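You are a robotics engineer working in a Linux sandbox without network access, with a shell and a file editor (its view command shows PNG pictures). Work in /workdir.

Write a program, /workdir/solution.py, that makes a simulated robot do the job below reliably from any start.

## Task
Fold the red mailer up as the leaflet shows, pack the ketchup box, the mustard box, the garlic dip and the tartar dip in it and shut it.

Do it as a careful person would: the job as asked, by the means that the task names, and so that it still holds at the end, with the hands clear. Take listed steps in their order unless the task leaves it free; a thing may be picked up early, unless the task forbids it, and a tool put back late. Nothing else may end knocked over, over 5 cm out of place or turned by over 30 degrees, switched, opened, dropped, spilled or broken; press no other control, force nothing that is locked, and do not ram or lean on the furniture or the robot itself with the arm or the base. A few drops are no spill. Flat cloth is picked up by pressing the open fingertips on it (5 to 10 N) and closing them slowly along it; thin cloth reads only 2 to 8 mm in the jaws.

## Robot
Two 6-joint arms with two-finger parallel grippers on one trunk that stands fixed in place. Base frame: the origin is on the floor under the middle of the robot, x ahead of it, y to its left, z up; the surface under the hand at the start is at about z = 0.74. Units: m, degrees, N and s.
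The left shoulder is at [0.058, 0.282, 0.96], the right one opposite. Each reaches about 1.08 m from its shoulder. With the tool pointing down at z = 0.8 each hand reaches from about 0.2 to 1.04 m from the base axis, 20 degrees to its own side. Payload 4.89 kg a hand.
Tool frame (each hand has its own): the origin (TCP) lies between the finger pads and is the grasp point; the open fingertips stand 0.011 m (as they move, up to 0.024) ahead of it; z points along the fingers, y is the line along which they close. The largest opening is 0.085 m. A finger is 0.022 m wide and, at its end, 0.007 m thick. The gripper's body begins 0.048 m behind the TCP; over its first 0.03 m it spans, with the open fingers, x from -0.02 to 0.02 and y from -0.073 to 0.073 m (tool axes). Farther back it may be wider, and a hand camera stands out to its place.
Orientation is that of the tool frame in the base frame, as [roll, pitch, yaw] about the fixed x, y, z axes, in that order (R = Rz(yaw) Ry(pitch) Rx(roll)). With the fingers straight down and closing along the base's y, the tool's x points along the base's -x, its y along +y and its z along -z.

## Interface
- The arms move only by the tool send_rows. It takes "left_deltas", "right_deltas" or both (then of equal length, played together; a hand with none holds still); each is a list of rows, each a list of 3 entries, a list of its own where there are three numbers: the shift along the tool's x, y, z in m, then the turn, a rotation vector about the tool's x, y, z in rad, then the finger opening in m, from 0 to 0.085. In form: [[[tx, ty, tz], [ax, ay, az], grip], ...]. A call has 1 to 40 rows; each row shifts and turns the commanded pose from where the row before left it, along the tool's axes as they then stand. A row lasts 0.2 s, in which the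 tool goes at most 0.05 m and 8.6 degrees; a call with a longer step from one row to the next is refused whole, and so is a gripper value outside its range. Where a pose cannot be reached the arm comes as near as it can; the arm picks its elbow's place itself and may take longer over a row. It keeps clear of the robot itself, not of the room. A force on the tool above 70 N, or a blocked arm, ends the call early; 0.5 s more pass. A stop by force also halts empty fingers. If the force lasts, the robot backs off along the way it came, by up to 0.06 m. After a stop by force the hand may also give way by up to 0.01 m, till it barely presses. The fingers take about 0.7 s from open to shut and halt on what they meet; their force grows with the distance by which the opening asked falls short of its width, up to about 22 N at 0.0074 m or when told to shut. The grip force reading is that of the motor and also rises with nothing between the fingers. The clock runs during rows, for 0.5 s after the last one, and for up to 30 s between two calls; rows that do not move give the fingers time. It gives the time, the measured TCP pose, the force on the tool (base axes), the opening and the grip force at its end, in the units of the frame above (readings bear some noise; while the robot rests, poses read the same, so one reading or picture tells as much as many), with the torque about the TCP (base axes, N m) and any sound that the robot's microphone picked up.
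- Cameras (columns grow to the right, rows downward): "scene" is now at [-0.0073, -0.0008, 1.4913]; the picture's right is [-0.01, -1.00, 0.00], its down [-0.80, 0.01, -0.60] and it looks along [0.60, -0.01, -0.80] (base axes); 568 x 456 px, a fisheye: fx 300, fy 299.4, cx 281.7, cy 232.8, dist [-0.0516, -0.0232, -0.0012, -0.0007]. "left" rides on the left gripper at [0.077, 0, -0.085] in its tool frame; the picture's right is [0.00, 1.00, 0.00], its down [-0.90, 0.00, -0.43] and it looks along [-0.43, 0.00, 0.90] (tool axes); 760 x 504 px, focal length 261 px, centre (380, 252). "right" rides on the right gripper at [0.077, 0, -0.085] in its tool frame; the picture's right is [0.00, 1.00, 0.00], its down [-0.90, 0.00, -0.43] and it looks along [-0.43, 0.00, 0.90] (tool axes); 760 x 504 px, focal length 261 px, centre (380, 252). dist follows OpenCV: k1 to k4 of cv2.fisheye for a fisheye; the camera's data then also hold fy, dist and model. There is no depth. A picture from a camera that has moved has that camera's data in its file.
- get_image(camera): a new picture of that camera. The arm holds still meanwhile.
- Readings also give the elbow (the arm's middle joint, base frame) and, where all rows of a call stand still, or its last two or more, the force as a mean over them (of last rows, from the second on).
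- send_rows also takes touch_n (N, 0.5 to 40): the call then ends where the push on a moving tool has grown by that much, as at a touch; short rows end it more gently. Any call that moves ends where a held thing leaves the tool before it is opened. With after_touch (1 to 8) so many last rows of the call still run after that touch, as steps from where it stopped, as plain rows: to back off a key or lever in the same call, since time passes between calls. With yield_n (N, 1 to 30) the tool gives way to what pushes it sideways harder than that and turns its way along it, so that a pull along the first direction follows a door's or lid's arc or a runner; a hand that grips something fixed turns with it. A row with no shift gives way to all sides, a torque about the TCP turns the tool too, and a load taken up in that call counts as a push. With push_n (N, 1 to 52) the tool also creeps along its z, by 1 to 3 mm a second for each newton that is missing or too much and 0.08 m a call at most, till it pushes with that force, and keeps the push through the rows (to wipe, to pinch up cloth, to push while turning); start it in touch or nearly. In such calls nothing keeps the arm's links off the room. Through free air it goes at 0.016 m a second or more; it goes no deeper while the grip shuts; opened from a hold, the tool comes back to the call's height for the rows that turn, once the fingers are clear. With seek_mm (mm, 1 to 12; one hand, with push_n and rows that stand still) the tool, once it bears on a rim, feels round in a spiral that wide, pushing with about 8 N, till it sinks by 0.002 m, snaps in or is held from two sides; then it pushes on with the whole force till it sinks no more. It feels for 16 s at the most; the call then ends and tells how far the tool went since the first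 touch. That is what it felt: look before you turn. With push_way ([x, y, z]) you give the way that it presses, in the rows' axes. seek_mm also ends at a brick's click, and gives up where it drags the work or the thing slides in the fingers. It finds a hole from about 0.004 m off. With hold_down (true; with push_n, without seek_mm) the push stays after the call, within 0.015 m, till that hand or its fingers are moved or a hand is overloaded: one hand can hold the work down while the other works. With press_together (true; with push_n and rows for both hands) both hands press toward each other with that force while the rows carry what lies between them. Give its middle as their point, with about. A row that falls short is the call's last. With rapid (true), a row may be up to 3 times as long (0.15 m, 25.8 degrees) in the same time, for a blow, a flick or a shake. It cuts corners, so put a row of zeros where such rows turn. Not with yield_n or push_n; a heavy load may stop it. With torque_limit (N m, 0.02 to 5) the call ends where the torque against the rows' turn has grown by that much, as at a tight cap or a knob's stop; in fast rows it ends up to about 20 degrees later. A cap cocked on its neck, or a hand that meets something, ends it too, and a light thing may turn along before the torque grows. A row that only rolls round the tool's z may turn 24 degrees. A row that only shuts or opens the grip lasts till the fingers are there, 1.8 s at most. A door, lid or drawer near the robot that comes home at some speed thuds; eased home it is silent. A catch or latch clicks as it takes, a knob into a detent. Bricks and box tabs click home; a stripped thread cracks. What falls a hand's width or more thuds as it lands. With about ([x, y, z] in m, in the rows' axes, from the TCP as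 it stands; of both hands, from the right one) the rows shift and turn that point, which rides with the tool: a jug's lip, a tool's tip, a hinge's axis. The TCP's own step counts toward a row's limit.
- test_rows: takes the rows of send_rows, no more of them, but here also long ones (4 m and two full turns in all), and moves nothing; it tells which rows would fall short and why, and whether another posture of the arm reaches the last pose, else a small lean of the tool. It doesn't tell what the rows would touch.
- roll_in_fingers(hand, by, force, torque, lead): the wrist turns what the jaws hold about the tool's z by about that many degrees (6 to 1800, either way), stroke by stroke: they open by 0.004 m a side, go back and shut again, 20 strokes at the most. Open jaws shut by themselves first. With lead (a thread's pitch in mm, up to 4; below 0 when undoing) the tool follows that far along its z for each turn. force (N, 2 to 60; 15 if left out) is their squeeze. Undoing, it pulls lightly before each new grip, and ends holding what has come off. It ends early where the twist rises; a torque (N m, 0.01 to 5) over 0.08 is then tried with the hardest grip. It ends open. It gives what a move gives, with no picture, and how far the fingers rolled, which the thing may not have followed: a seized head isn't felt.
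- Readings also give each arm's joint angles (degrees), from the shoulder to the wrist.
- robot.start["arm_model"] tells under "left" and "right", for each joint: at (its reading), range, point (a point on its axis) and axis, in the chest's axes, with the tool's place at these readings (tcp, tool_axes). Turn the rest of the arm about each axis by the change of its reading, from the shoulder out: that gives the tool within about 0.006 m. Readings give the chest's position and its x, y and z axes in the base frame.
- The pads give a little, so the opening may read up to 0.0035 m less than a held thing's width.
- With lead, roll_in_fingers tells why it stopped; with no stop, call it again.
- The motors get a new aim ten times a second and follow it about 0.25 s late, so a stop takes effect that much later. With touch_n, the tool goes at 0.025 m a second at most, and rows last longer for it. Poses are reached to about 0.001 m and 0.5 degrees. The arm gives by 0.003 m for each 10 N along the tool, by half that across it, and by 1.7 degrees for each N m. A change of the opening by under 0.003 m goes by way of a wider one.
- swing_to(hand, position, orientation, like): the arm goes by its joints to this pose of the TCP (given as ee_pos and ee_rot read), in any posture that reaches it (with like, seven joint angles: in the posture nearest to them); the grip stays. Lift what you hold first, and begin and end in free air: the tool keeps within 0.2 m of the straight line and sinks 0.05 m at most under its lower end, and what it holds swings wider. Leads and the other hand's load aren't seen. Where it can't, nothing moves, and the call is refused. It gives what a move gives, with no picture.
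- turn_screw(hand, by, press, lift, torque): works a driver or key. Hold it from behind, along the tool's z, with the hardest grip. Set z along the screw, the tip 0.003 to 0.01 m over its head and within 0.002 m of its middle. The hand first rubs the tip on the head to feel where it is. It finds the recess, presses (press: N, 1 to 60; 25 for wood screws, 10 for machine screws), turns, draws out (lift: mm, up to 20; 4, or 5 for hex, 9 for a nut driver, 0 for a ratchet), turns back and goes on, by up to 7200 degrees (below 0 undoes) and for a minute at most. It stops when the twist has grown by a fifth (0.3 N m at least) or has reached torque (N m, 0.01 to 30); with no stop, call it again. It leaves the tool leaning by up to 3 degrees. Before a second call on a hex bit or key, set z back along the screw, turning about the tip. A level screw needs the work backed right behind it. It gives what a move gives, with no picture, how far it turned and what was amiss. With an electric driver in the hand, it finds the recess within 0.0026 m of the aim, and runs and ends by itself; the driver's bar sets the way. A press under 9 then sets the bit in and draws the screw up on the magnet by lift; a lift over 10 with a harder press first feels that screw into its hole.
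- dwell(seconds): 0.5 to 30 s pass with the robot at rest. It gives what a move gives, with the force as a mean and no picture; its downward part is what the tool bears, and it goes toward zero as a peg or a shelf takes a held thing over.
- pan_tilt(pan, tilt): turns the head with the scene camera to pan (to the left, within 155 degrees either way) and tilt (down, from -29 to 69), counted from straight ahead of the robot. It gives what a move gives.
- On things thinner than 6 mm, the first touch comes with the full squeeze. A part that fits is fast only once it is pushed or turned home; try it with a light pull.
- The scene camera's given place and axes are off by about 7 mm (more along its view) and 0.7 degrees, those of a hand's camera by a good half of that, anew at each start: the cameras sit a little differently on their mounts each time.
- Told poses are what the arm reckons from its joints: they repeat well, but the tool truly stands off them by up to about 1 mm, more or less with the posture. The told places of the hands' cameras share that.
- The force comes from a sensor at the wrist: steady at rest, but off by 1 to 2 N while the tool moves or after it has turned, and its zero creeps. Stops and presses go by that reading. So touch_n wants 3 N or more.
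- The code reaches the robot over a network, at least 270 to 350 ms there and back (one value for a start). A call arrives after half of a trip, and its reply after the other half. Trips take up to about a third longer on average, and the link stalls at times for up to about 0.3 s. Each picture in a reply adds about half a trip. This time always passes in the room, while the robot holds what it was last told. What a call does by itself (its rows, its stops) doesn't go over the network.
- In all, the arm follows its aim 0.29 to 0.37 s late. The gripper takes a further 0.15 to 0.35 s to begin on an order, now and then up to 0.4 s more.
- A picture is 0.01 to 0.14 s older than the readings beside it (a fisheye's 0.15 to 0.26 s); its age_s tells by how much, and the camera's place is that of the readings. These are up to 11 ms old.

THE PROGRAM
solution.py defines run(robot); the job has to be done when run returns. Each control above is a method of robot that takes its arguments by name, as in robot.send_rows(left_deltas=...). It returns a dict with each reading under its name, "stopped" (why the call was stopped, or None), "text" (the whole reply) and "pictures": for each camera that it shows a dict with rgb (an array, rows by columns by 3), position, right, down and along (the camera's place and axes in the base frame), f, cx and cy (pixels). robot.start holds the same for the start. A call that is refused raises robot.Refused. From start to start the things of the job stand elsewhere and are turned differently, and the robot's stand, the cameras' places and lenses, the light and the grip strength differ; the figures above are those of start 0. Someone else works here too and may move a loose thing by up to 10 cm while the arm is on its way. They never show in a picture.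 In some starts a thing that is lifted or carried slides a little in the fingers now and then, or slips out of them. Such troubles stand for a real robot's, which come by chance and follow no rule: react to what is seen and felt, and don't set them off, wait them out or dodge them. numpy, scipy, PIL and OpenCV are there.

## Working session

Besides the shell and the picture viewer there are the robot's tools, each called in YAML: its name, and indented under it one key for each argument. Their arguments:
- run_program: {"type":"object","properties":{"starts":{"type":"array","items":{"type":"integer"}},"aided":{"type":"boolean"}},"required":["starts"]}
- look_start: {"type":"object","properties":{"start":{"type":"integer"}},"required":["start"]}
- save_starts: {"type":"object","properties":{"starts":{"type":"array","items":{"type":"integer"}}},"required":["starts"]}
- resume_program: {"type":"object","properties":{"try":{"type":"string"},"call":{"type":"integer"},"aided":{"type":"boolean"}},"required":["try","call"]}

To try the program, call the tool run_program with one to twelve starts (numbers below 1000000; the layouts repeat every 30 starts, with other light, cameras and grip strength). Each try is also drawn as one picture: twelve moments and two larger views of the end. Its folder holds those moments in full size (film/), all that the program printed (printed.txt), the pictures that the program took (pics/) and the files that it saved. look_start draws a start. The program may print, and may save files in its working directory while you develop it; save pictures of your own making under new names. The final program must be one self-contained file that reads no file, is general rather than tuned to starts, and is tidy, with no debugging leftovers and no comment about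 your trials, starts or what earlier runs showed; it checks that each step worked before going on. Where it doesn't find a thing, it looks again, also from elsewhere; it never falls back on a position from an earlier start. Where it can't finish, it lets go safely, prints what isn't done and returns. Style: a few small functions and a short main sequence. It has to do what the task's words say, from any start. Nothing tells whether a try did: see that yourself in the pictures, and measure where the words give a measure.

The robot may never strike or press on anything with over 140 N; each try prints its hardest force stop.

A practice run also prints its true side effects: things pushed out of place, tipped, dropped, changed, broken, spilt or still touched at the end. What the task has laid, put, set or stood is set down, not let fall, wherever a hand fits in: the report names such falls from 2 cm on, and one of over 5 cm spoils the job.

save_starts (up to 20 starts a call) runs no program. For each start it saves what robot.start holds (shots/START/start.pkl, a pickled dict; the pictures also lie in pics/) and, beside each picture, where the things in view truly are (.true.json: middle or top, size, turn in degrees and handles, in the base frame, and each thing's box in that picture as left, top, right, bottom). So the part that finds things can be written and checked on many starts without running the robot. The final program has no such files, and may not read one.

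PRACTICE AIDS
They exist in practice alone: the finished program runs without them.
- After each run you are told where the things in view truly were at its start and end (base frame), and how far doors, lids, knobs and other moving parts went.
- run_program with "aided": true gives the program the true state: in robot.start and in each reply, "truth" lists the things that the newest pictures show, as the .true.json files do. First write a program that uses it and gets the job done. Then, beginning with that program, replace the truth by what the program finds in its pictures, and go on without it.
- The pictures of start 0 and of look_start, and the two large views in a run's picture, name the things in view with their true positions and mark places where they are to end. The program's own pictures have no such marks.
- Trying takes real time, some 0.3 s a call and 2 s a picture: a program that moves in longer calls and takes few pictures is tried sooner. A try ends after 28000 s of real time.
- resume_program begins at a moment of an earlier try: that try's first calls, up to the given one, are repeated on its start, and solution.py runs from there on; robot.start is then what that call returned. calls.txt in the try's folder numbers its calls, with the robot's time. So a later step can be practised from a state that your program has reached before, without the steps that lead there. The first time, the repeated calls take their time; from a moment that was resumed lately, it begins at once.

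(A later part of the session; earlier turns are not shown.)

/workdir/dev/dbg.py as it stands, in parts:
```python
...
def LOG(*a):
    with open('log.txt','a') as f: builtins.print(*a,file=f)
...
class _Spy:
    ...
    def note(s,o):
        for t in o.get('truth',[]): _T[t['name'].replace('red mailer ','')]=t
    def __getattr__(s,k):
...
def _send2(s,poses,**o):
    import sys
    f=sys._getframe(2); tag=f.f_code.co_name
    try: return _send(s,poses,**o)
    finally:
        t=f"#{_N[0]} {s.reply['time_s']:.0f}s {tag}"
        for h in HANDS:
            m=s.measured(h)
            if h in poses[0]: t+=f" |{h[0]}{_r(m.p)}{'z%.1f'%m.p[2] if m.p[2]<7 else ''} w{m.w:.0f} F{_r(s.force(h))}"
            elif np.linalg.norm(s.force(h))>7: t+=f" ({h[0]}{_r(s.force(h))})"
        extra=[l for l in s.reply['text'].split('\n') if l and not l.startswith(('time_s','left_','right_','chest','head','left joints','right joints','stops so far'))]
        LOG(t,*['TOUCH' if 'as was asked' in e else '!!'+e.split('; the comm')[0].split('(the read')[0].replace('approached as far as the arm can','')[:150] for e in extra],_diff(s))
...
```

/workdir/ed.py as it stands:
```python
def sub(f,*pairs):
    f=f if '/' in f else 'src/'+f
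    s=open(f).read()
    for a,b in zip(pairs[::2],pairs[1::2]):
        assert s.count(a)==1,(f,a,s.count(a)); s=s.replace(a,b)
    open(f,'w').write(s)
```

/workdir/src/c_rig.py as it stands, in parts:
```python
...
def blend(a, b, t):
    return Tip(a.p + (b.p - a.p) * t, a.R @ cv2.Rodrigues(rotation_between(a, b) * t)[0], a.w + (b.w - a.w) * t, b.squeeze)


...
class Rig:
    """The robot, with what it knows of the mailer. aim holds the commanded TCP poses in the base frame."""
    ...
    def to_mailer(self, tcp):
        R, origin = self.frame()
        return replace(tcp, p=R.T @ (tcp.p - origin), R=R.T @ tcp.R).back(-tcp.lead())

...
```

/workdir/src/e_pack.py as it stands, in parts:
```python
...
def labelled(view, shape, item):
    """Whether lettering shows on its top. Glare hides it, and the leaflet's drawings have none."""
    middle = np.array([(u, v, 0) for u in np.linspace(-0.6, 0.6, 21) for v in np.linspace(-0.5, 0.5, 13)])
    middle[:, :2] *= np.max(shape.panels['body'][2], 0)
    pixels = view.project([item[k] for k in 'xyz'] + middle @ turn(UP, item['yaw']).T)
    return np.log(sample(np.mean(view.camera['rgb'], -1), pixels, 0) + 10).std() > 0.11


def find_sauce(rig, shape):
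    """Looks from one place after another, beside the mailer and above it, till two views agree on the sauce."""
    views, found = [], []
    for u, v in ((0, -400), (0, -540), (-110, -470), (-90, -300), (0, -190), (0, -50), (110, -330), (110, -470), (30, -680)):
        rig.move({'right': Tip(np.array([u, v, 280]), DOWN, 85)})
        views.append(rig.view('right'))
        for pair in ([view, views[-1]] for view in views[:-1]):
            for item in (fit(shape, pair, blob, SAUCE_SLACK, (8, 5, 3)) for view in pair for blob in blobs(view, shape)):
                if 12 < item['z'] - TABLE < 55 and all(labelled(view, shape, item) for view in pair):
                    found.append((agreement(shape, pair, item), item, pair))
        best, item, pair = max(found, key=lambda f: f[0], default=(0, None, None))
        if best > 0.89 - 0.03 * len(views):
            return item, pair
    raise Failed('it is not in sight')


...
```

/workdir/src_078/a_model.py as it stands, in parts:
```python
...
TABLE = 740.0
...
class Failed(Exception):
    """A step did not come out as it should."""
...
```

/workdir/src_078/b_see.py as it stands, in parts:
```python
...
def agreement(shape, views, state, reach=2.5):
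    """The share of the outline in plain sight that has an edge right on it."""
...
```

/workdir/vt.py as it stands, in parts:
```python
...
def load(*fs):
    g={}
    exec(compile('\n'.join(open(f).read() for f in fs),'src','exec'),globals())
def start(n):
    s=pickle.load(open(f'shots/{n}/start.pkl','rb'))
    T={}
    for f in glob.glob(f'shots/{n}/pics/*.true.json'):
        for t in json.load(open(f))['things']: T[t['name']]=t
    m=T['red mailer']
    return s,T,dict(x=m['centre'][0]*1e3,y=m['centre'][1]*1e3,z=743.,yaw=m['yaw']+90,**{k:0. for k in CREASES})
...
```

```bash
cd /workdir && cut -c1-170 runs/079_start56/log.txt | sed -n '1,9p;18,50p'
```

```text
#147 315s steady_end_walls |r[24,-109,82] w85 F[1,3,-1] BW=44 FW=74 LBE=86 LFE=81 LIW=42 LOW=38 M=[495,254,741,9,0] RBE=76 RFE=83 gar=[529,-192,758,101,0] ket=[397,-217,7
   confirm ag0.92 [-0.4,-0.2,0.2]
#149 321s steady_end_walls |r[0,-109,61] w32 F[1,3,4] BW=87 FW=84 L=-18
#150 325s roll_side |l[0,113,83] w0 F[1,2,0] LBE=89 LFE=89 LIW=46 LOW=84 LWT=2
#151 328s roll_side |l[1,96,72] w0 F[0,2,22] LIW=43 LWT=75
#152 330s roll_side |l[0,205,108] w0 F[1,1,-1] LOW=45 LWT=37
#153 334s roll_side |l[0,91,76] w61 F[1,2,0] LOW=85
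#154 337s roll_side |l[0,90,35] w40 F[2,1,2] LIW=75 LOW=88 LWT=67
#155 340s roll_side |r[-1,-229,198] w31 F[1,4,-1] BW=82
#164 356s roll_side |l[5,105,14] w40 F[1,1,0] M=[497,255,741,9,0]
#165 358s roll_side |l[5,104,116] w40 F[0,1,0] 
#166 361s look |l[-66,170,201] w40 F[0,1,0] |r[-65,-170,200] w31 F[0,0,0] RBE=74
@@ #168 real726 [499.6,256.2,8.6] FW93 BW85 L-18 TF38 LFE84 LBE89 LOW89 LWT81 LIW99 RFE84 RBE78 ag0.93 err[2.6,1.2,-0.4] FW+9 LFE-5 RBE+3
#169 366s find_sauce |r[-1,-401,280] w85 F[0,1,-1] TF=37
#171 368s find_sauce |r[-1,-541,280] w85 F[0,1,0] 
#173 370s find_sauce |r[-111,-470,280] w85 F[0,0,-1] 
#175 373s find_sauce |r[-91,-299,280] w85 F[0,0,-1] 
   found [398,-217,767,11] ag0.92 err[1.3,0.5,-0.6,-0.1]
#177 376s find_sauce |r[-1,-401,280] w85 F[-1,0,-1] 
#179 378s find_sauce |r[-1,-540,280] w85 F[-1,1,0] 
#181 381s find_sauce |r[-111,-470,280] w85 F[0,0,-1] 
#183 383s find_sauce |r[-91,-299,280] w85 F[0,0,-1] 
#185 386s find_sauce |r[-1,-190,280] w85 F[0,0,-1] 
   found [392,-131,767,11] ag0.85 err[2.3,-0.2,-2.3,-0.2]
#187 388s find_sauce |r[-1,-401,280] w85 F[0,0,0] 
#189 391s find_sauce |r[-1,-540,280] w85 F[-1,1,0] 
   found [532,-192,769,89] ag0.90 err[2.9,-0.1,-0.3,-12.0]
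#191 393s find_sauce |r[0,-400,279] w85 F[0,0,-1] 
#193 395s find_sauce |r[-1,-540,280] w85 F[0,1,-1] 
   found [515,-109,772,89] ag0.92 err[2.1,0.5,3.2,-12.1]
```

```bash
cd /workdir && cat > /tmp/e.py <<'E'
from ed import sub
sub('e_pack.py',"""                if 12 < item['z'] - TABLE < 55 and all(labelled(view, shape, item) for view in pair):
                    found.append((agreement(shape, pair, item), item, pair))
""","""                if 12 < item['z'] - TABLE < 55:
                    doubt = 0 if all(labelled(view, shape, item) for view in pair) else 0.25
                    found.append((agreement(shape, pair, item) - doubt, item, pair))
""")
E
PYTHONPATH=. python3 /tmp/e.py
cat > mkdrop.py <<'E'
"""mkdrop.py '{layout:(item,v),...}' -> dev/drop.py (aided only)"""
import sys,glob,json
sc=eval(sys.argv[1]); tab=[]
for n,x in sc.items():
    c=[t for t in json.load(open(glob.glob(f'shots/{n}/pics/*scene.true.json')[0]))['things'] if t['name']=='red mailer'][0]['centre']
    tab.append((c[:2],x))
open('dev/drop.py','w').write(f'''
_SC=[]; _run=run
def run(robot):
    c=[t for t in robot.start['truth'] if t['name']=='red mailer'][0]['centre'][:2]
    _SC.append(min({tab!r},key=lambda t:np.hypot(*np.subtract(t[0],c)))[1]); LOG('** scenario',_SC); _run(robot)
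'''+open('dev/drop0.py').read())
E
cat > dev/drop0.py <<'E'
_s3=Rig.send
def _send3(s,poses,**o):
    import sys
    f=sys._getframe(2)
    if _SC and f.f_code.co_name=='pack' and f.f_locals['name'].startswith(_SC[0][0]):
        v=_SC.pop(0)[1]; vs=[s.to_mailer(p['right']).p[1] for p in poses]
        k=next(i for i,x in enumerate(vs) if x>=v)
        _s3(s,poses[:k]+[{'right':blend(poses[k-1]['right'],poses[k]['right'],(v-vs[k-1])/(vs[k]-vs[k-1]))}])
        a=s.aim['right']; _s3(s,[{'right':replace(a,w=a.w+6,squeeze=False)}]); _s3(s,[{'right':a}]); LOG('** dropped')
        raise Failed('held thing left')
    _TAG[0]=f.f_code.co_name
    return _s3(s,poses,**o)
Rig.send=_send3
E
sed -i "s/f=sys._getframe(2); tag=f.f_code.co_name/tag=_TAG[0] or sys._getframe(2).f_code.co_name; _TAG[0]=None/; s/^_T={}; /_TAG=[None]; _T={}; /" dev/dbg.py
python3 mkdrop.py "{0:('ket',-150),1:('ket',-118),2:('ket',-92),3:('ket',-50),4:('mus',-118),6:('mus',-92),7:('mus',-30),9:('gar',-118),11:('gar',-92),12:('gar',0),28:('tar',-60),15:('tar',20)}" && ./mk.sh dev/dbg.py dev/t1.py dev/drop.py
```

```text
05:42:23
```

run_program:
  starts: [60,61,62,63,64,66,67,69,71,72,58,75]
  aided: true

```text
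start 60: the program ran to its end; ended at 744 s after 378 calls; force stops 0; side effects: none; picture: runs/080_start60/film.png
truly, at the start (base frame, m): red mailer middle [0.433, 0.233, 0.741], turned -66.0 degrees; ketchup box middle [0.551, -0.333, 0.758], turned -118.0 degrees; red mailer inside top [0.436, 0.235, 0.743], turned -66.0 degrees; mustard box middle [0.481, -0.285, 0.758], turned -118.0 degrees; garlic dip middle [0.616, -0.214, 0.758], turned 152.0 degrees; tartar dip middle [0.541, -0.175, 0.758], turned 152.0 degrees; red mailer back wall middle [0.525, 0.273, 0.741], turned to -0.0 degrees (shut 90.0, open 0.0); red mailer right back ear middle [0.578, 0.149, 0.741], turned to 0.0 degrees (shut 90.0, open 0.0); red mailer right outer wall middle [0.49, 0.102, 0.741], turned to 0.0 degrees (shut 90.0, open 0.0); red mailer lid middle [0.616, 0.313, 0.741], turned to 0.0 degrees (shut 90.0, open 0.0); red mailer right wall top middle [0.505, 0.067, 0.741], turned to 0.0 degrees (shut 90.0, open 0.0); red mailer right lid wing middle [0.666, 0.201, 0.741], turned to 0.0 degrees (shut 90.0, open 0.0); red mailer front wall middle [0.34, 0.193, 0.741], turned to 0.0 degrees (shut 90.0, open 0.0); red mailer right inner wall middle [0.52, 0.033, 0.741], turned to 0.0 degrees (shut 90.0, open 0.0); red mailer right front ear middle [0.395, 0.07, 0.741], turned to -0.0 degrees (shut 90.0, open 0.0); red mailer left back ear middle [0.47, 0.397, 0.741], turned to 0.0 degrees (shut 90.0, open 0.0)
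truly, at the end (base frame, m): red mailer middle [0.606, 0.23, 0.741], turned -91.0 degrees; ketchup box middle [0.408, 0.028, 0.75], turned -177.0 degrees; red mailer left wall top middle [0.607, 0.335, 0.811], turned to 87.0 degrees (shut 90.0, open 0.0); red mailer right wall top middle [0.604, 0.124, 0.811], turned to 88.2 degrees (shut 90.0, open 0.0); red mailer left front ear middle [0.568, 0.335, 0.777], turned to 89.5 degrees (shut 90.0, open 0.0); red mailer right front ear middle [0.565, 0.125, 0.777], turned to 89.5 degrees (shut 90.0, open 0.0); red mailer left lid wing middle [0.614, 0.327, 0.783], turned to 89.1 degrees (shut 90.0, open 0.0); red mailer left outer wall middle [0.607, 0.338, 0.776], turned to 89.6 degrees (shut 90.0, open 0.0); red mailer right lid wing middle [0.612, 0.132, 0.783], turned to 89.1 degrees (shut 90.0, open 0.0); red mailer right outer wall middle [0.604, 0.121, 0.776], turned to 89.6 degrees (shut 90.0, open 0.0); red mailer left inner wall middle [0.607, 0.331, 0.777], turned to 92.4 degrees (shut 90.0, open 0.0); red mailer right inner wall middle [0.605, 0.128, 0.777], turned to 91.2 degrees (shut 90.0, open 0.0); red mailer lid middle [0.614, 0.229, 0.809], turned to 96.1 degrees (shut 90.0, open 0.0); red mailer tuck flap middle [0.546, 0.23, 0.777], turned to 82.6 degrees (shut 90.0, open 0.0); red mailer front wall middle [0.537, 0.23, 0.776], turned to 85.4 degrees (shut 90.0, open 0.0); red mailer back wall middle [0.676, 0.229, 0.776], turned to 84.7 degrees (shut 90.0, open 0.0)
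truly, parts that move: red mailer back wall turns from 90 (shut) to 0 (open) degrees: -0 at the start, -0 to 149.3 on the way, 84.7 at the end; red mailer right back ear turns from 90 (shut) to 0 (open) degrees: 0 at the start, -31.6 to 155.6 on the way, 89.6 at the end; red mailer right outer wall turns from 90 (shut) to 0 (open) degrees: 0 at the start, -0.1 to 91.4 on the way, 89.6 at the end; red mailer lid turns from 90 (shut) to 0 (open) degrees: 0 at the start, -37.7 to 96.1 on the way, 96.1 at the end; red mailer right wall top turns from 90 (shut) to 0 (open) degrees: 0 at the start, -2.3 to 89.3 on the way, 88.2 at the end; red mailer right lid wing turns from 90 (shut) to 0 (open) degrees: 0 at the start, -0.1 to 92.4 on the way, 89.1 at the end; red mailer front wall turns from 90 (shut) to 0 (open) degrees: 0 at the start, 0 to 161 on the way, 85.4 at the end; red mailer right inner wall turns from 90 (shut) to 0 (open) degrees: 0 at the start, 0 to 110.7 on the way, 91.2 at the end
The mailer is folded, packed and shut.

start 61: the program ran to its end; ended at 639 s after 302 calls; force stops 0; side effects: ms sachets was dropped, not set down; ketchup box was let fall 10 cm into its place; picture: runs/080_start61/film.png
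truly, at the start (base frame, m): red mailer middle [0.41, 0.349, 0.741], turned -108.0 degrees; ketchup box middle [0.442, -0.162, 0.758], turned -165.0 degrees; red mailer inside top [0.414, 0.348, 0.743], turned -108.0 degrees; mustard box middle [0.43, -0.077, 0.758], turned -165.0 degrees; garlic dip middle [0.573, -0.13, 0.758], turned 105.0 degrees; tartar dip middle [0.552, -0.049, 0.758], turned 105.0 degrees; mailer leaflet middle [0.775, -0.1, 0.873], turned -88.0 degrees; sampler tray middle [0.495, -0.107, 0.748], turned 105.0 degrees; red mailer back wall middle [0.507, 0.319, 0.741], turned to -0.0 degrees (shut 90.0, open 0.0); red mailer left back ear middle [0.546, 0.448, 0.741], turned to 0.0 degrees (shut 90.0, open 0.0); red mailer left outer wall middle [0.454, 0.486, 0.741], turned to 0.0 degrees (shut 90.0, open 0.0); red mailer lid middle [0.601, 0.289, 0.741], turned to 0.0 degrees (shut 90.0, open 0.0); red mailer left lid wing middle [0.64, 0.406, 0.741], turned to 0.0 degrees (shut 90.0, open 0.0); red mailer left wall top middle [0.465, 0.522, 0.741], turned to 0.0 degrees (shut 90.0, open 0.0); red mailer right back ear middle [0.464, 0.191, 0.741], turned to 0.0 degrees (shut 90.0, open 0.0); red mailer front wall middle [0.314, 0.38, 0.741], turned to 0.0 degrees (shut 90.0, open 0.0)
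truly, at the end (base frame, m): red mailer middle [0.469, 0.307, 0.741], turned -87.0 degrees; ketchup box middle [0.475, 0.159, 0.75], turned -178.0 degrees; red mailer inside top [0.473, 0.307, 0.743], turned -87.0 degrees; mustard box middle [0.43, -0.077, 0.758], turned -165.0 degrees; garlic dip middle [0.573, -0.13, 0.758], turned 105.0 degrees; tartar dip middle [0.552, -0.049, 0.758], turned 105.0 degrees; red mailer right wall top middle [0.474, 0.202, 0.811], turned to 81.8 degrees (shut 90.0, open 0.0); red mailer left wall top middle [0.465, 0.412, 0.811], turned to 82.3 degrees (shut 90.0, open 0.0); red mailer right lid wing middle [0.574, 0.188, 0.871], turned to 0.1 degrees (shut 90.0, open 0.0); red mailer right front ear middle [0.434, 0.2, 0.778], turned to 89.5 degrees (shut 90.0, open 0.0); red mailer left lid wing middle [0.563, 0.434, 0.871], turned to 0.1 degrees (shut 90.0, open 0.0); red mailer right outer wall middle [0.474, 0.199, 0.776], turned to 89.6 degrees (shut 90.0, open 0.0); red mailer right inner wall middle [0.474, 0.206, 0.777], turned to 97.6 degrees (shut 90.0, open 0.0); red mailer left front ear middle [0.425, 0.41, 0.778], turned to 89.5 degrees (shut 90.0, open 0.0); red mailer left outer wall middle [0.464, 0.415, 0.776], turned to 89.6 degrees (shut 90.0, open 0.0); red mailer left inner wall middle [0.465, 0.408, 0.777], turned to 97.0 degrees (shut 90.0, open 0.0)
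truly, parts that move: red mailer back wall turns from 90 (shut) to 0 (open) degrees: -0 at the start, -0 to 149 on the way, 84.2 at the end; red mailer left back ear turns from 90 (shut) to 0 (open) degrees: 0 at the start, -30.8 to 161.9 on the way, 89.5 at the end; red mailer left outer wall turns from 90 (shut) to 0 (open) degrees: 0 at the start, -0.1 to 90 on the way, 89.6 at the end; red mailer lid turns from 90 (shut) to 0 (open) degrees: 0 at the start, -37.9 to 44.1 on the way, -17.7 at the end; red mailer left lid wing turns from 90 (shut) to 0 (open) degrees: 0 at the start, 0 to 0.2 on the way, 0.1 at the end; red mailer left wall top turns from 90 (shut) to 0 (open) degrees: 0 at the start, -2.6 to 84.7 on the way, 82.3 at the end; red mailer right back ear turns from 90 (shut) to 0 (open) degrees: 0 at the start, -23.5 to 156.2 on the way, 89.5 at the end; red mailer front wall turns from 90 (shut) to 0 (open) degrees: 0 at the start, 0 to 161 on the way, 84.3 at the end
Not done: packing the sauces, shutting the mailer (pack ketchup box: it is not in sight).

start 62: the program ran to its end; ended at 609 s after 294 calls; force stops 0; side effects: ms sachets was dropped, not set down; ketchup box was let fall 8 cm into its place; picture: runs/080_start62/film.png
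truly, at the start (base frame, m): red mailer middle [0.381, 0.187, 0.741], turned -90.0 degrees; ketchup box middle [0.466, -0.179, 0.758], turned 32.0 degrees; red mailer inside top [0.385, 0.187, 0.743], turned -90.0 degrees; mustard box middle [0.502, -0.257, 0.758], turned 32.0 degrees; garlic dip middle [0.35, -0.249, 0.758], turned -58.0 degrees; tartar dip middle [0.394, -0.32, 0.758], turned -58.0 degrees; mailer leaflet middle [0.718, -0.28, 0.873], turned -87.0 degrees; red mailer tuck flap middle [0.677, 0.186, 0.741], turned to -0.0 degrees (shut 90.0, open 0.0); red mailer lid middle [0.582, 0.186, 0.741], turned to 0.0 degrees (shut 90.0, open 0.0); red mailer right lid wing middle [0.582, 0.063, 0.741], turned to 0.0 degrees (shut 90.0, open 0.0); red mailer back wall middle [0.482, 0.186, 0.741], turned to -0.0 degrees (shut 90.0, open 0.0); red mailer left lid wing middle [0.583, 0.309, 0.741], turned to 0.0 degrees (shut 90.0, open 0.0); red mailer right back ear middle [0.481, 0.051, 0.741], turned to 0.0 degrees (shut 90.0, open 0.0); sampler tray middle [0.431, -0.248, 0.748], turned -58.0 degrees; red mailer left back ear middle [0.481, 0.321, 0.741], turned to 0.0 degrees (shut 90.0, open 0.0); red mailer right outer wall middle [0.381, 0.044, 0.741], turned to 0.0 degrees (shut 90.0, open 0.0)
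truly, at the end (base frame, m): red mailer middle [0.459, 0.221, 0.741], turned -88.0 degrees; ketchup box middle [0.463, 0.171, 0.753], turned 2.0 degrees; red mailer inside top [0.463, 0.221, 0.743], turned -88.0 degrees; mustard box middle [0.502, -0.257, 0.758], turned 32.0 degrees; garlic dip middle [0.35, -0.249, 0.758], turned -58.0 degrees; tartar dip middle [0.394, -0.32, 0.758], turned -58.0 degrees; red mailer right wall top middle [0.462, 0.116, 0.811], turned to 85.4 degrees (shut 90.0, open 0.0); red mailer left wall top middle [0.455, 0.326, 0.811], turned to 86.7 degrees (shut 90.0, open 0.0); red mailer right lid wing middle [0.563, 0.101, 0.87], turned to 0.2 degrees (shut 90.0, open 0.0); red mailer right front ear middle [0.422, 0.114, 0.777], turned to 89.5 degrees (shut 90.0, open 0.0); red mailer left lid wing middle [0.555, 0.347, 0.87], turned to 0.1 degrees (shut 90.0, open 0.0); red mailer right outer wall middle [0.462, 0.112, 0.776], turned to 89.6 degrees (shut 90.0, open 0.0); red mailer left front ear middle [0.416, 0.325, 0.777], turned to 89.5 degrees (shut 90.0, open 0.0); red mailer right inner wall middle [0.462, 0.119, 0.777], turned to 94.0 degrees (shut 90.0, open 0.0); red mailer left outer wall middle [0.455, 0.329, 0.776], turned to 89.6 degrees (shut 90.0, open 0.0); red mailer left inner wall middle [0.455, 0.322, 0.777], turned to 92.7 degrees (shut 90.0, open 0.0)
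truly, parts that move: red mailer tuck flap turns from 90 (shut) to 0 (open) degrees: -0 at the start, -0 to 93.7 on the way, 36.9 at the end; red mailer lid turns from 90 (shut) to 0 (open) degrees: 0 at the start, -38.5 to 46.6 on the way, -18.8 at the end; red mailer right lid wing turns from 90 (shut) to 0 (open) degrees: 0 at the start, 0 to 0.2 on the way, 0.2 at the end; red mailer back wall turns from 90 (shut) to 0 (open) degrees: -0 at the start, -0 to 149 on the way, 84.5 at the end; red mailer left lid wing turns from 90 (shut) to 0 (open) degrees: 0 at the start, 0 to 0.1 on the way, 0.1 at the end; red mailer right back ear turns from 90 (shut) to 0 (open) degrees: 0 at the start, -30.5 to 156.8 on the way, 89.5 at the end; red mailer left back ear turns from 90 (shut) to 0 (open) degrees: 0 at the start, -30.5 to 163.5 on the way, 89.5 at the end; red mailer right outer wall turns from 90 (shut) to 0 (open) degrees: 0 at the start, -0.1 to 91.2 on the way, 89.6 at the end
Not done: packing the sauces, shutting the mailer (pack ketchup box: it is not in sight).

start 63: the program ran to its end; ended at 786 s after 376 calls; force stops 0; side effects: none; picture: runs/080_start63/film.png
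truly, at the start (base frame, m): red mailer middle [0.518, 0.064, 0.741], turned -40.0 degrees; ketchup box middle [0.488, -0.286, 0.758], turned 152.0 degrees; red mailer inside top [0.521, 0.068, 0.743], turned -40.0 degrees; mustard box middle [0.536, -0.215, 0.758], turned 152.0 degrees; garlic dip middle [0.606, -0.35, 0.758], turned 62.0 degrees; tartar dip middle [0.645, -0.276, 0.758], turned 62.0 degrees; red mailer right outer wall middle [0.628, -0.027, 0.741], turned to 0.0 degrees (shut 90.0, open 0.0); red mailer back wall middle [0.583, 0.142, 0.741], turned to -0.0 degrees (shut 90.0, open 0.0); red mailer front wall middle [0.454, -0.013, 0.741], turned to 0.0 degrees (shut 90.0, open 0.0); red mailer right back ear middle [0.686, 0.055, 0.741], turned to 0.0 degrees (shut 90.0, open 0.0); red mailer right wall top middle [0.658, -0.051, 0.741], turned to 0.0 degrees (shut 90.0, open 0.0); red mailer right front ear middle [0.559, -0.098, 0.741], turned to -0.0 degrees (shut 90.0, open 0.0); red mailer right inner wall middle [0.686, -0.075, 0.741], turned to 0.0 degrees (shut 90.0, open 0.0); sampler tray middle [0.564, -0.281, 0.748], turned 62.0 degrees; red mailer left outer wall middle [0.408, 0.156, 0.741], turned to 0.0 degrees (shut 90.0, open 0.0); red mailer lid middle [0.646, 0.219, 0.741], turned to 0.0 degrees (shut 90.0, open 0.0)
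truly, at the end (base frame, m): red mailer middle [0.614, 0.223, 0.741], turned -92.0 degrees; red mailer left wall top middle [0.618, 0.328, 0.811], turned to 86.7 degrees (shut 90.0, open 0.0); red mailer right wall top middle [0.609, 0.118, 0.811], turned to 87.7 degrees (shut 90.0, open 0.0); red mailer left front ear middle [0.579, 0.329, 0.777], turned to 89.5 degrees (shut 90.0, open 0.0); red mailer right front ear middle [0.57, 0.119, 0.777], turned to 89.5 degrees (shut 90.0, open 0.0); red mailer left outer wall middle [0.618, 0.331, 0.776], turned to 89.6 degrees (shut 90.0, open 0.0); red mailer left lid wing middle [0.625, 0.32, 0.783], turned to 89.1 degrees (shut 90.0, open 0.0); red mailer right outer wall middle [0.609, 0.114, 0.776], turned to 89.6 degrees (shut 90.0, open 0.0); red mailer right lid wing middle [0.617, 0.125, 0.783], turned to 89.1 degrees (shut 90.0, open 0.0); red mailer left inner wall middle [0.618, 0.324, 0.777], turned to 92.7 degrees (shut 90.0, open 0.0); red mailer right inner wall middle [0.61, 0.121, 0.777], turned to 91.7 degrees (shut 90.0, open 0.0); red mailer lid middle [0.622, 0.222, 0.809], turned to 96.5 degrees (shut 90.0, open 0.0); red mailer tuck flap middle [0.553, 0.225, 0.777], turned to 82.3 degrees (shut 90.0, open 0.0); red mailer front wall middle [0.544, 0.226, 0.776], turned to 85.5 degrees (shut 90.0, open 0.0); red mailer back wall middle [0.683, 0.22, 0.776], turned to 84.7 degrees (shut 90.0, open 0.0); sampler tray middle [0.564, -0.281, 0.748], turned 62.0 degrees
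truly, parts that move: red mailer right outer wall turns from 90 (shut) to 0 (open) degrees: 0 at the start, -0.1 to 91.4 on the way, 89.6 at the end; red mailer back wall turns from 90 (shut) to 0 (open) degrees: -0 at the start, -0 to 148.7 on the way, 84.7 at the end; red mailer front wall turns from 90 (shut) to 0 (open) degrees: 0 at the start, 0 to 161.1 on the way, 85.5 at the end; red mailer right back ear turns from 90 (shut) to 0 (open) degrees: 0 at the start, -29.1 to 158.2 on the way, 89.6 at the end; red mailer right wall top turns from 90 (shut) to 0 (open) degrees: 0 at the start, -2.5 to 89 on the way, 87.7 at the end; red mailer right front ear turns from 90 (shut) to 0 (open) degrees: -0 at the start, -72.5 to 157.6 on the way, 89.5 at the end; red mailer right inner wall turns from 90 (shut) to 0 (open) degrees: 0 at the start, 0 to 110.8 on the way, 91.7 at the end; red mailer left outer wall turns from 90 (shut) to 0 (open) degrees: 0 at the start, -0.1 to 90.3 on the way, 89.6 at the end
The mailer is folded, packed and shut.

start 64: the program ran to its end; ended at 582 s after 282 calls; force stops 0; side effects: none; picture: runs/080_start64/film.png
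truly, at the start (base frame, m): red mailer middle [0.42, 0.186, 0.741], turned -114.0 degrees; ketchup box middle [0.316, -0.241, 0.758], turned 121.0 degrees; red mailer inside top [0.424, 0.184, 0.743], turned -114.0 degrees; mustard box middle [0.394, -0.205, 0.758], turned 121.0 degrees; garlic dip middle [0.385, -0.357, 0.758], turned 31.0 degrees; tartar dip middle [0.456, -0.313, 0.758], turned 31.0 degrees; red mailer tuck flap middle [0.692, 0.066, 0.741], turned to -0.0 degrees (shut 90.0, open 0.0); red mailer lid middle [0.604, 0.105, 0.741], turned to 0.0 degrees (shut 90.0, open 0.0); red mailer right lid wing middle [0.555, -0.008, 0.741], turned to 0.0 degrees (shut 90.0, open 0.0); mailer leaflet middle [0.764, -0.241, 0.873], turned -91.0 degrees; red mailer left lid wing middle [0.654, 0.217, 0.741], turned to 0.0 degrees (shut 90.0, open 0.0); red mailer back wall middle [0.513, 0.145, 0.741], turned to -0.0 degrees (shut 90.0, open 0.0); red mailer right back ear middle [0.457, 0.022, 0.741], turned to 0.0 degrees (shut 90.0, open 0.0); teal t-shirt middle [0.412, -0.619, 0.784], its own corners (two of the hem, then the upper outer ends) [[0.423, -0.688, 0.741], [0.419, -0.478, 0.749], [0.473, -0.565, 0.741], [0.462, -0.604, 0.741]], the middle of its top edge [0.484, -0.549, 0.741], 14% lying open; red mailer left back ear middle [0.566, 0.269, 0.741], turned to 0.0 degrees (shut 90.0, open 0.0); red mailer right outer wall middle [0.363, 0.055, 0.741], turned to 0.0 degrees (shut 90.0, open 0.0)
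truly, at the end (base frame, m): red mailer middle [0.46, 0.222, 0.741], turned -90.0 degrees; ketchup box middle [0.383, -0.276, 0.758], turned 122.0 degrees; red mailer inside top [0.464, 0.221, 0.743], turned -90.0 degrees; mustard box middle [0.394, -0.205, 0.758], turned 122.0 degrees; garlic dip middle [0.385, -0.357, 0.758], turned 31.0 degrees; tartar dip middle [0.456, -0.313, 0.758], turned 31.0 degrees; red mailer right wall top middle [0.459, 0.116, 0.811], turned to 87.5 degrees (shut 90.0, open 0.0); red mailer left wall top middle [0.46, 0.327, 0.811], turned to 88.9 degrees (shut 90.0, open 0.0); red mailer right front ear middle [0.42, 0.117, 0.777], turned to 89.5 degrees (shut 90.0, open 0.0); red mailer right lid wing middle [0.558, 0.098, 0.871], turned to 0.2 degrees (shut 90.0, open 0.0); red mailer left lid wing middle [0.56, 0.344, 0.871], turned to 0.1 degrees (shut 90.0, open 0.0); red mailer right outer wall middle [0.459, 0.113, 0.776], turned to 89.6 degrees (shut 90.0, open 0.0); red mailer left front ear middle [0.421, 0.327, 0.777], turned to 89.5 degrees (shut 90.0, open 0.0); red mailer right inner wall middle [0.459, 0.12, 0.777], turned to 91.9 degrees (shut 90.0, open 0.0); red mailer left outer wall middle [0.461, 0.33, 0.776], turned to 89.6 degrees (shut 90.0, open 0.0); red mailer left inner wall middle [0.46, 0.323, 0.777], turned to 90.5 degrees (shut 90.0, open 0.0)
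truly, parts that move: red mailer tuck flap turns from 90 (shut) to 0 (open) degrees: -0 at the start, -0 to 97.4 on the way, 38.4 at the end; red mailer lid turns from 90 (shut) to 0 (open) degrees: 0 at the start, -37.6 to 45.4 on the way, -18.3 at the end; red mailer right lid wing turns from 90 (shut) to 0 (open) degrees: 0 at the start, 0 to 0.3 on the way, 0.2 at the end; red mailer left lid wing turns from 90 (shut) to 0 (open) degrees: 0 at the start, 0 to 0.2 on the way, 0.1 at the end; red mailer back wall turns from 90 (shut) to 0 (open) degrees: -0 at the start, -0 to 149.2 on the way, 84.6 at the end; red mailer right back ear turns from 90 (shut) to 0 (open) degrees: 0 at the start, -25.1 to 156.4 on the way, 89.5 at the end; red mailer left back ear turns from 90 (shut) to 0 (open) degrees: 0 at the start, -31.5 to 162.3 on the way, 89.5 at the end; red mailer right outer wall turns from 90 (shut) to 0 (open) degrees: 0 at the start, 0 to 91.5 on the way, 89.6 at the end
Not done: packing the sauces, shutting the mailer (pack ketchup box: something is in the way of the fingers).

start 66: the program ran to its end; ended at 758 s after 355 calls; force stops 0; side effects: ms tube was dropped, not set down; mustard box was let fall 8 cm into its place; picture: runs/080_start66/film.png
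truly, at the start (base frame, m): red mailer middle [0.456, 0.168, 0.741], turned -80.0 degrees; ketchup box middle [0.649, -0.211, 0.758], turned -16.0 degrees; red mailer inside top [0.46, 0.169, 0.743], turned -80.0 degrees; mustard box middle [0.616, -0.289, 0.758], turned -16.0 degrees; garlic dip middle [0.52, -0.171, 0.758], turned -106.0 degrees; tartar dip middle [0.497, -0.252, 0.758], turned -106.0 degrees; red mailer lid middle [0.653, 0.204, 0.741], turned to 0.0 degrees (shut 90.0, open 0.0); red mailer tuck flap middle [0.748, 0.221, 0.741], turned to -0.0 degrees (shut 90.0, open 0.0); red mailer back wall middle [0.556, 0.186, 0.741], turned to -0.0 degrees (shut 90.0, open 0.0); red mailer left lid wing middle [0.632, 0.325, 0.741], turned to 0.0 degrees (shut 90.0, open 0.0); red mailer right lid wing middle [0.676, 0.083, 0.741], turned to 0.0 degrees (shut 90.0, open 0.0); red mailer left back ear middle [0.53, 0.318, 0.741], turned to 0.0 degrees (shut 90.0, open 0.0); red mailer right back ear middle [0.578, 0.053, 0.741], turned to 0.0 degrees (shut 90.0, open 0.0); sampler tray middle [0.576, -0.231, 0.748], turned -106.0 degrees; red mailer left outer wall middle [0.431, 0.309, 0.741], turned to 0.0 degrees (shut 90.0, open 0.0); red mailer right outer wall middle [0.482, 0.027, 0.741], turned to 0.0 degrees (shut 90.0, open 0.0)
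truly, at the end (base frame, m): red mailer middle [0.608, 0.225, 0.741], turned -90.0 degrees; mustard box middle [0.608, 0.143, 0.757], turned -2.0 degrees; red mailer left wall top middle [0.608, 0.33, 0.811], turned to 87.9 degrees (shut 90.0, open 0.0); red mailer right wall top middle [0.607, 0.12, 0.811], turned to 87.7 degrees (shut 90.0, open 0.0); red mailer left front ear middle [0.569, 0.33, 0.777], turned to 89.5 degrees (shut 90.0, open 0.0); red mailer right front ear middle [0.568, 0.12, 0.777], turned to 89.5 degrees (shut 90.0, open 0.0); red mailer left lid wing middle [0.616, 0.322, 0.783], turned to 89.1 degrees (shut 90.0, open 0.0); red mailer left outer wall middle [0.608, 0.333, 0.776], turned to 89.6 degrees (shut 90.0, open 0.0); red mailer right lid wing middle [0.615, 0.127, 0.783], turned to 89.1 degrees (shut 90.0, open 0.0); red mailer right outer wall middle [0.607, 0.116, 0.776], turned to 89.6 degrees (shut 90.0, open 0.0); red mailer left inner wall middle [0.608, 0.326, 0.777], turned to 91.5 degrees (shut 90.0, open 0.0); red mailer right inner wall middle [0.607, 0.123, 0.777], turned to 91.7 degrees (shut 90.0, open 0.0); red mailer lid middle [0.616, 0.225, 0.809], turned to 96.2 degrees (shut 90.0, open 0.0); red mailer tuck flap middle [0.547, 0.225, 0.777], turned to 82.5 degrees (shut 90.0, open 0.0); red mailer front wall middle [0.538, 0.225, 0.776], turned to 84.8 degrees (shut 90.0, open 0.0); red mailer back wall middle [0.677, 0.224, 0.776], turned to 84.6 degrees (shut 90.0, open 0.0)
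truly, parts that move: red mailer lid turns from 90 (shut) to 0 (open) degrees: 0 at the start, -37.6 to 96.2 on the way, 96.2 at the end; red mailer tuck flap turns from 90 (shut) to 0 (open) degrees: -0 at the start, -0 to 98.5 on the way, 82.5 at the end; red mailer back wall turns from 90 (shut) to 0 (open) degrees: -0 at the start, -0 to 150.3 on the way, 84.6 at the end; red mailer left lid wing turns from 90 (shut) to 0 (open) degrees: 0 at the start, -0.1 to 91 on the way, 89.1 at the end; red mailer right lid wing turns from 90 (shut) to 0 (open) degrees: 0 at the start, 0 to 92.8 on the way, 89.1 at the end; red mailer left back ear turns from 90 (shut) to 0 (open) degrees: 0 at the start, -35.5 to 160 on the way, 89.6 at the end; red mailer right back ear turns from 90 (shut) to 0 (open) degrees: 0 at the start, -35.5 to 154.6 on the way, 89.6 at the end; red mailer left outer wall turns from 90 (shut) to 0 (open) degrees: 0 at the start, 0 to 89.9 on the way, 89.6 at the end
The mailer is folded, packed and shut.

start 67: the program ran to its end; ended at 790 s after 391 calls; force stops 0; side effects: ms tube was dropped, not set down; mustard box was let fall 7 cm into its place; picture: runs/080_start67/film.png
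truly, at the start (base frame, m): red mailer middle [0.45, 0.233, 0.741], turned -68.0 degrees; ketchup box middle [0.452, -0.238, 0.758], turned -80.0 degrees; red mailer inside top [0.454, 0.235, 0.743], turned -68.0 degrees; mustard box middle [0.366, -0.243, 0.758], turned -80.0 degrees; garlic dip middle [0.43, -0.105, 0.758], turned -170.0 degrees; tartar dip middle [0.348, -0.119, 0.758], turned -170.0 degrees; mailer leaflet middle [0.721, -0.167, 0.873], turned -91.0 degrees; red mailer back wall middle [0.544, 0.271, 0.741], turned to -0.0 degrees (shut 90.0, open 0.0); red mailer lid middle [0.636, 0.307, 0.741], turned to 0.0 degrees (shut 90.0, open 0.0); red mailer right back ear middle [0.593, 0.145, 0.741], turned to 0.0 degrees (shut 90.0, open 0.0); red mailer right lid wing middle [0.683, 0.193, 0.741], turned to 0.0 degrees (shut 90.0, open 0.0); red mailer left back ear middle [0.493, 0.395, 0.741], turned to 0.0 degrees (shut 90.0, open 0.0); red mailer right outer wall middle [0.503, 0.1, 0.741], turned to 0.0 degrees (shut 90.0, open 0.0); red mailer left lid wing middle [0.592, 0.422, 0.741], turned to 0.0 degrees (shut 90.0, open 0.0); red mailer right wall top middle [0.517, 0.065, 0.741], turned to 0.0 degrees (shut 90.0, open 0.0); red mailer left outer wall middle [0.397, 0.366, 0.741], turned to 0.0 degrees (shut 90.0, open 0.0)
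truly, at the end (base frame, m): red mailer middle [0.609, 0.267, 0.741], turned -93.0 degrees; red mailer right wall top middle [0.604, 0.162, 0.811], turned to 87.9 degrees (shut 90.0, open 0.0); red mailer left wall top middle [0.615, 0.372, 0.811], turned to 82.6 degrees (shut 90.0, open 0.0); red mailer right front ear middle [0.565, 0.164, 0.777], turned to 89.5 degrees (shut 90.0, open 0.0); red mailer left front ear middle [0.575, 0.374, 0.777], turned to 89.5 degrees (shut 90.0, open 0.0); red mailer right lid wing middle [0.612, 0.169, 0.783], turned to 89.1 degrees (shut 90.0, open 0.0); red mailer right outer wall middle [0.604, 0.159, 0.776], turned to 89.6 degrees (shut 90.0, open 0.0); red mailer left lid wing middle [0.622, 0.364, 0.783], turned to 89.1 degrees (shut 90.0, open 0.0); red mailer left outer wall middle [0.615, 0.375, 0.776], turned to 89.6 degrees (shut 90.0, open 0.0); red mailer left inner wall middle [0.614, 0.368, 0.777], turned to 96.7 degrees (shut 90.0, open 0.0); red mailer right inner wall middle [0.604, 0.166, 0.777], turned to 91.6 degrees (shut 90.0, open 0.0); red mailer lid middle [0.617, 0.267, 0.809], turned to 96.3 degrees (shut 90.0, open 0.0); red mailer tuck flap middle [0.549, 0.27, 0.777], turned to 82.4 degrees (shut 90.0, open 0.0); red mailer front wall middle [0.54, 0.27, 0.776], turned to 84.9 degrees (shut 90.0, open 0.0); red mailer back wall middle [0.679, 0.263, 0.776], turned to 84.6 degrees (shut 90.0, open 0.0); mailer leaflet middle [0.721, -0.167, 0.873], turned -91.0 degrees
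truly, parts that move: red mailer back wall turns from 90 (shut) to 0 (open) degrees: -0 at the start, -0 to 149.5 on the way, 84.6 at the end; red mailer lid turns from 90 (shut) to 0 (open) degrees: 0 at the start, -37.5 to 96.3 on the way, 96.3 at the end; red mailer right back ear turns from 90 (shut) to 0 (open) degrees: 0 at the start, -24.9 to 156.3 on the way, 89.6 at the end; red mailer right lid wing turns from 90 (shut) to 0 (open) degrees: 0 at the start, -0.1 to 92 on the way, 89.1 at the end; red mailer left back ear turns from 90 (shut) to 0 (open) degrees: 0 at the start, -32.4 to 159.8 on the way, 89.6 at the end; red mailer right outer wall turns from 90 (shut) to 0 (open) degrees: 0 at the start, -0.1 to 91.8 on the way, 89.6 at the end; red mailer left lid wing turns from 90 (shut) to 0 (open) degrees: 0 at the start, 0 to 94.2 on the way, 89.1 at the end; red mailer right wall top turns from 90 (shut) to 0 (open) degrees: 0 at the start, -2.6 to 89.1 on the way, 87.9 at the end
The mailer is folded, packed and shut.

start 69: the program ran to its end; ended at 660 s after 335 calls; force stops 1, the hardest at 70 N; side effects: ms garlic was dropped, not set down; garlic dip was let fall 8 cm into its place; picture: runs/080_start69/film.png
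truly, at the start (base frame, m): red mailer middle [0.483, 0.184, 0.741], turned -85.0 degrees; ketchup box middle [0.513, -0.283, 0.758], turned 139.0 degrees; red mailer inside top [0.487, 0.184, 0.743], turned -85.0 degrees; mustard box middle [0.576, -0.226, 0.758], turned 139.0 degrees; garlic dip middle [0.613, -0.374, 0.758], turned 49.0 degrees; tartar dip middle [0.668, -0.311, 0.758], turned 49.0 degrees; red mailer back wall middle [0.584, 0.192, 0.741], turned to -0.0 degrees (shut 90.0, open 0.0); sampler tray middle [0.588, -0.296, 0.748], turned 49.0 degrees; red mailer right back ear middle [0.594, 0.057, 0.741], turned to 0.0 degrees (shut 90.0, open 0.0); red mailer lid middle [0.683, 0.2, 0.741], turned to 0.0 degrees (shut 90.0, open 0.0); teal t-shirt middle [0.511, -0.619, 0.784], its own corners (two of the hem, then the upper outer ends) [[0.523, -0.688, 0.741], [0.519, -0.478, 0.749], [0.572, -0.565, 0.741], [0.562, -0.604, 0.741]], the middle of its top edge [0.584, -0.549, 0.741], 14% lying open; red mailer right lid wing middle [0.694, 0.078, 0.741], turned to 0.0 degrees (shut 90.0, open 0.0); red mailer right outer wall middle [0.495, 0.041, 0.741], turned to 0.0 degrees (shut 90.0, open 0.0); red mailer right wall top middle [0.498, 0.003, 0.741], turned to 0.0 degrees (shut 90.0, open 0.0); red mailer left back ear middle [0.571, 0.326, 0.741], turned to 0.0 degrees (shut 90.0, open 0.0); red mailer right inner wall middle [0.501, -0.034, 0.741], turned to 0.0 degrees (shut 90.0, open 0.0)
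truly, at the end (base frame, m): red mailer middle [0.508, 0.224, 0.741], turned -88.0 degrees; ketchup box middle [0.515, 0.159, 0.753], turned -179.0 degrees; red mailer inside top [0.512, 0.224, 0.743], turned -88.0 degrees; mustard box middle [0.514, 0.198, 0.753], turned -179.0 degrees; garlic dip middle [0.526, 0.084, 0.75], turned -41.0 degrees; tartar dip middle [0.668, -0.311, 0.758], turned 49.0 degrees; red mailer right wall top middle [0.512, 0.119, 0.811], turned to 84.2 degrees (shut 90.0, open 0.0); red mailer left wall top middle [0.504, 0.329, 0.811], turned to 85.7 degrees (shut 90.0, open 0.0); red mailer right front ear middle [0.472, 0.117, 0.777], turned to 89.5 degrees (shut 90.0, open 0.0); red mailer right lid wing middle [0.612, 0.105, 0.871], turned to 0.1 degrees (shut 90.0, open 0.0); red mailer left lid wing middle [0.602, 0.351, 0.871], turned to 0.1 degrees (shut 90.0, open 0.0); red mailer right outer wall middle [0.512, 0.116, 0.776], turned to 89.6 degrees (shut 90.0, open 0.0); red mailer right inner wall middle [0.512, 0.123, 0.777], turned to 95.2 degrees (shut 90.0, open 0.0); red mailer left front ear middle [0.464, 0.327, 0.777], turned to 89.5 degrees (shut 90.0, open 0.0); red mailer left outer wall middle [0.504, 0.332, 0.776], turned to 89.6 degrees (shut 90.0, open 0.0); red mailer left inner wall middle [0.504, 0.325, 0.777], turned to 93.7 degrees (shut 90.0, open 0.0)
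truly, parts that move: red mailer back wall turns from 90 (shut) to 0 (open) degrees: -0 at the start, -0 to 149.1 on the way, 84.4 at the end; red mailer right back ear turns from 90 (shut) to 0 (open) degrees: 0 at the start, -23.3 to 151.1 on the way, 89.5 at the end; red mailer lid turns from 90 (shut) to 0 (open) degrees: 0 at the start, -37.4 to 42.3 on the way, -17.8 at the end; red mailer right lid wing turns from 90 (shut) to 0 (open) degrees: 0 at the start, 0 to 0.2 on the way, 0.1 at the end; red mailer right outer wall turns from 90 (shut) to 0 (open) degrees: 0 at the start, -0.1 to 91.6 on the way, 89.6 at the end; red mailer right wall top turns from 90 (shut) to 0 (open) degrees: 0 at the start, -2.8 to 85.3 on the way, 84.2 at the end; red mailer left back ear turns from 90 (shut) to 0 (open) degrees: 0 at the start, -31.1 to 161.4 on the way, 89.5 at the end; red mailer right inner wall turns from 90 (shut) to 0 (open) degrees: 0 at the start, -0.1 to 120.3 on the way, 95.2 at the end
Not done: packing the sauces, shutting the mailer (pack garlic dip: it has been moved).

start 71: the program ran to its end; ended at 755 s after 358 calls; force stops 0; side effects: ms garlic was dropped, not set down; garlic dip was let fall 6 cm into its place; picture: runs/080_start71/film.png
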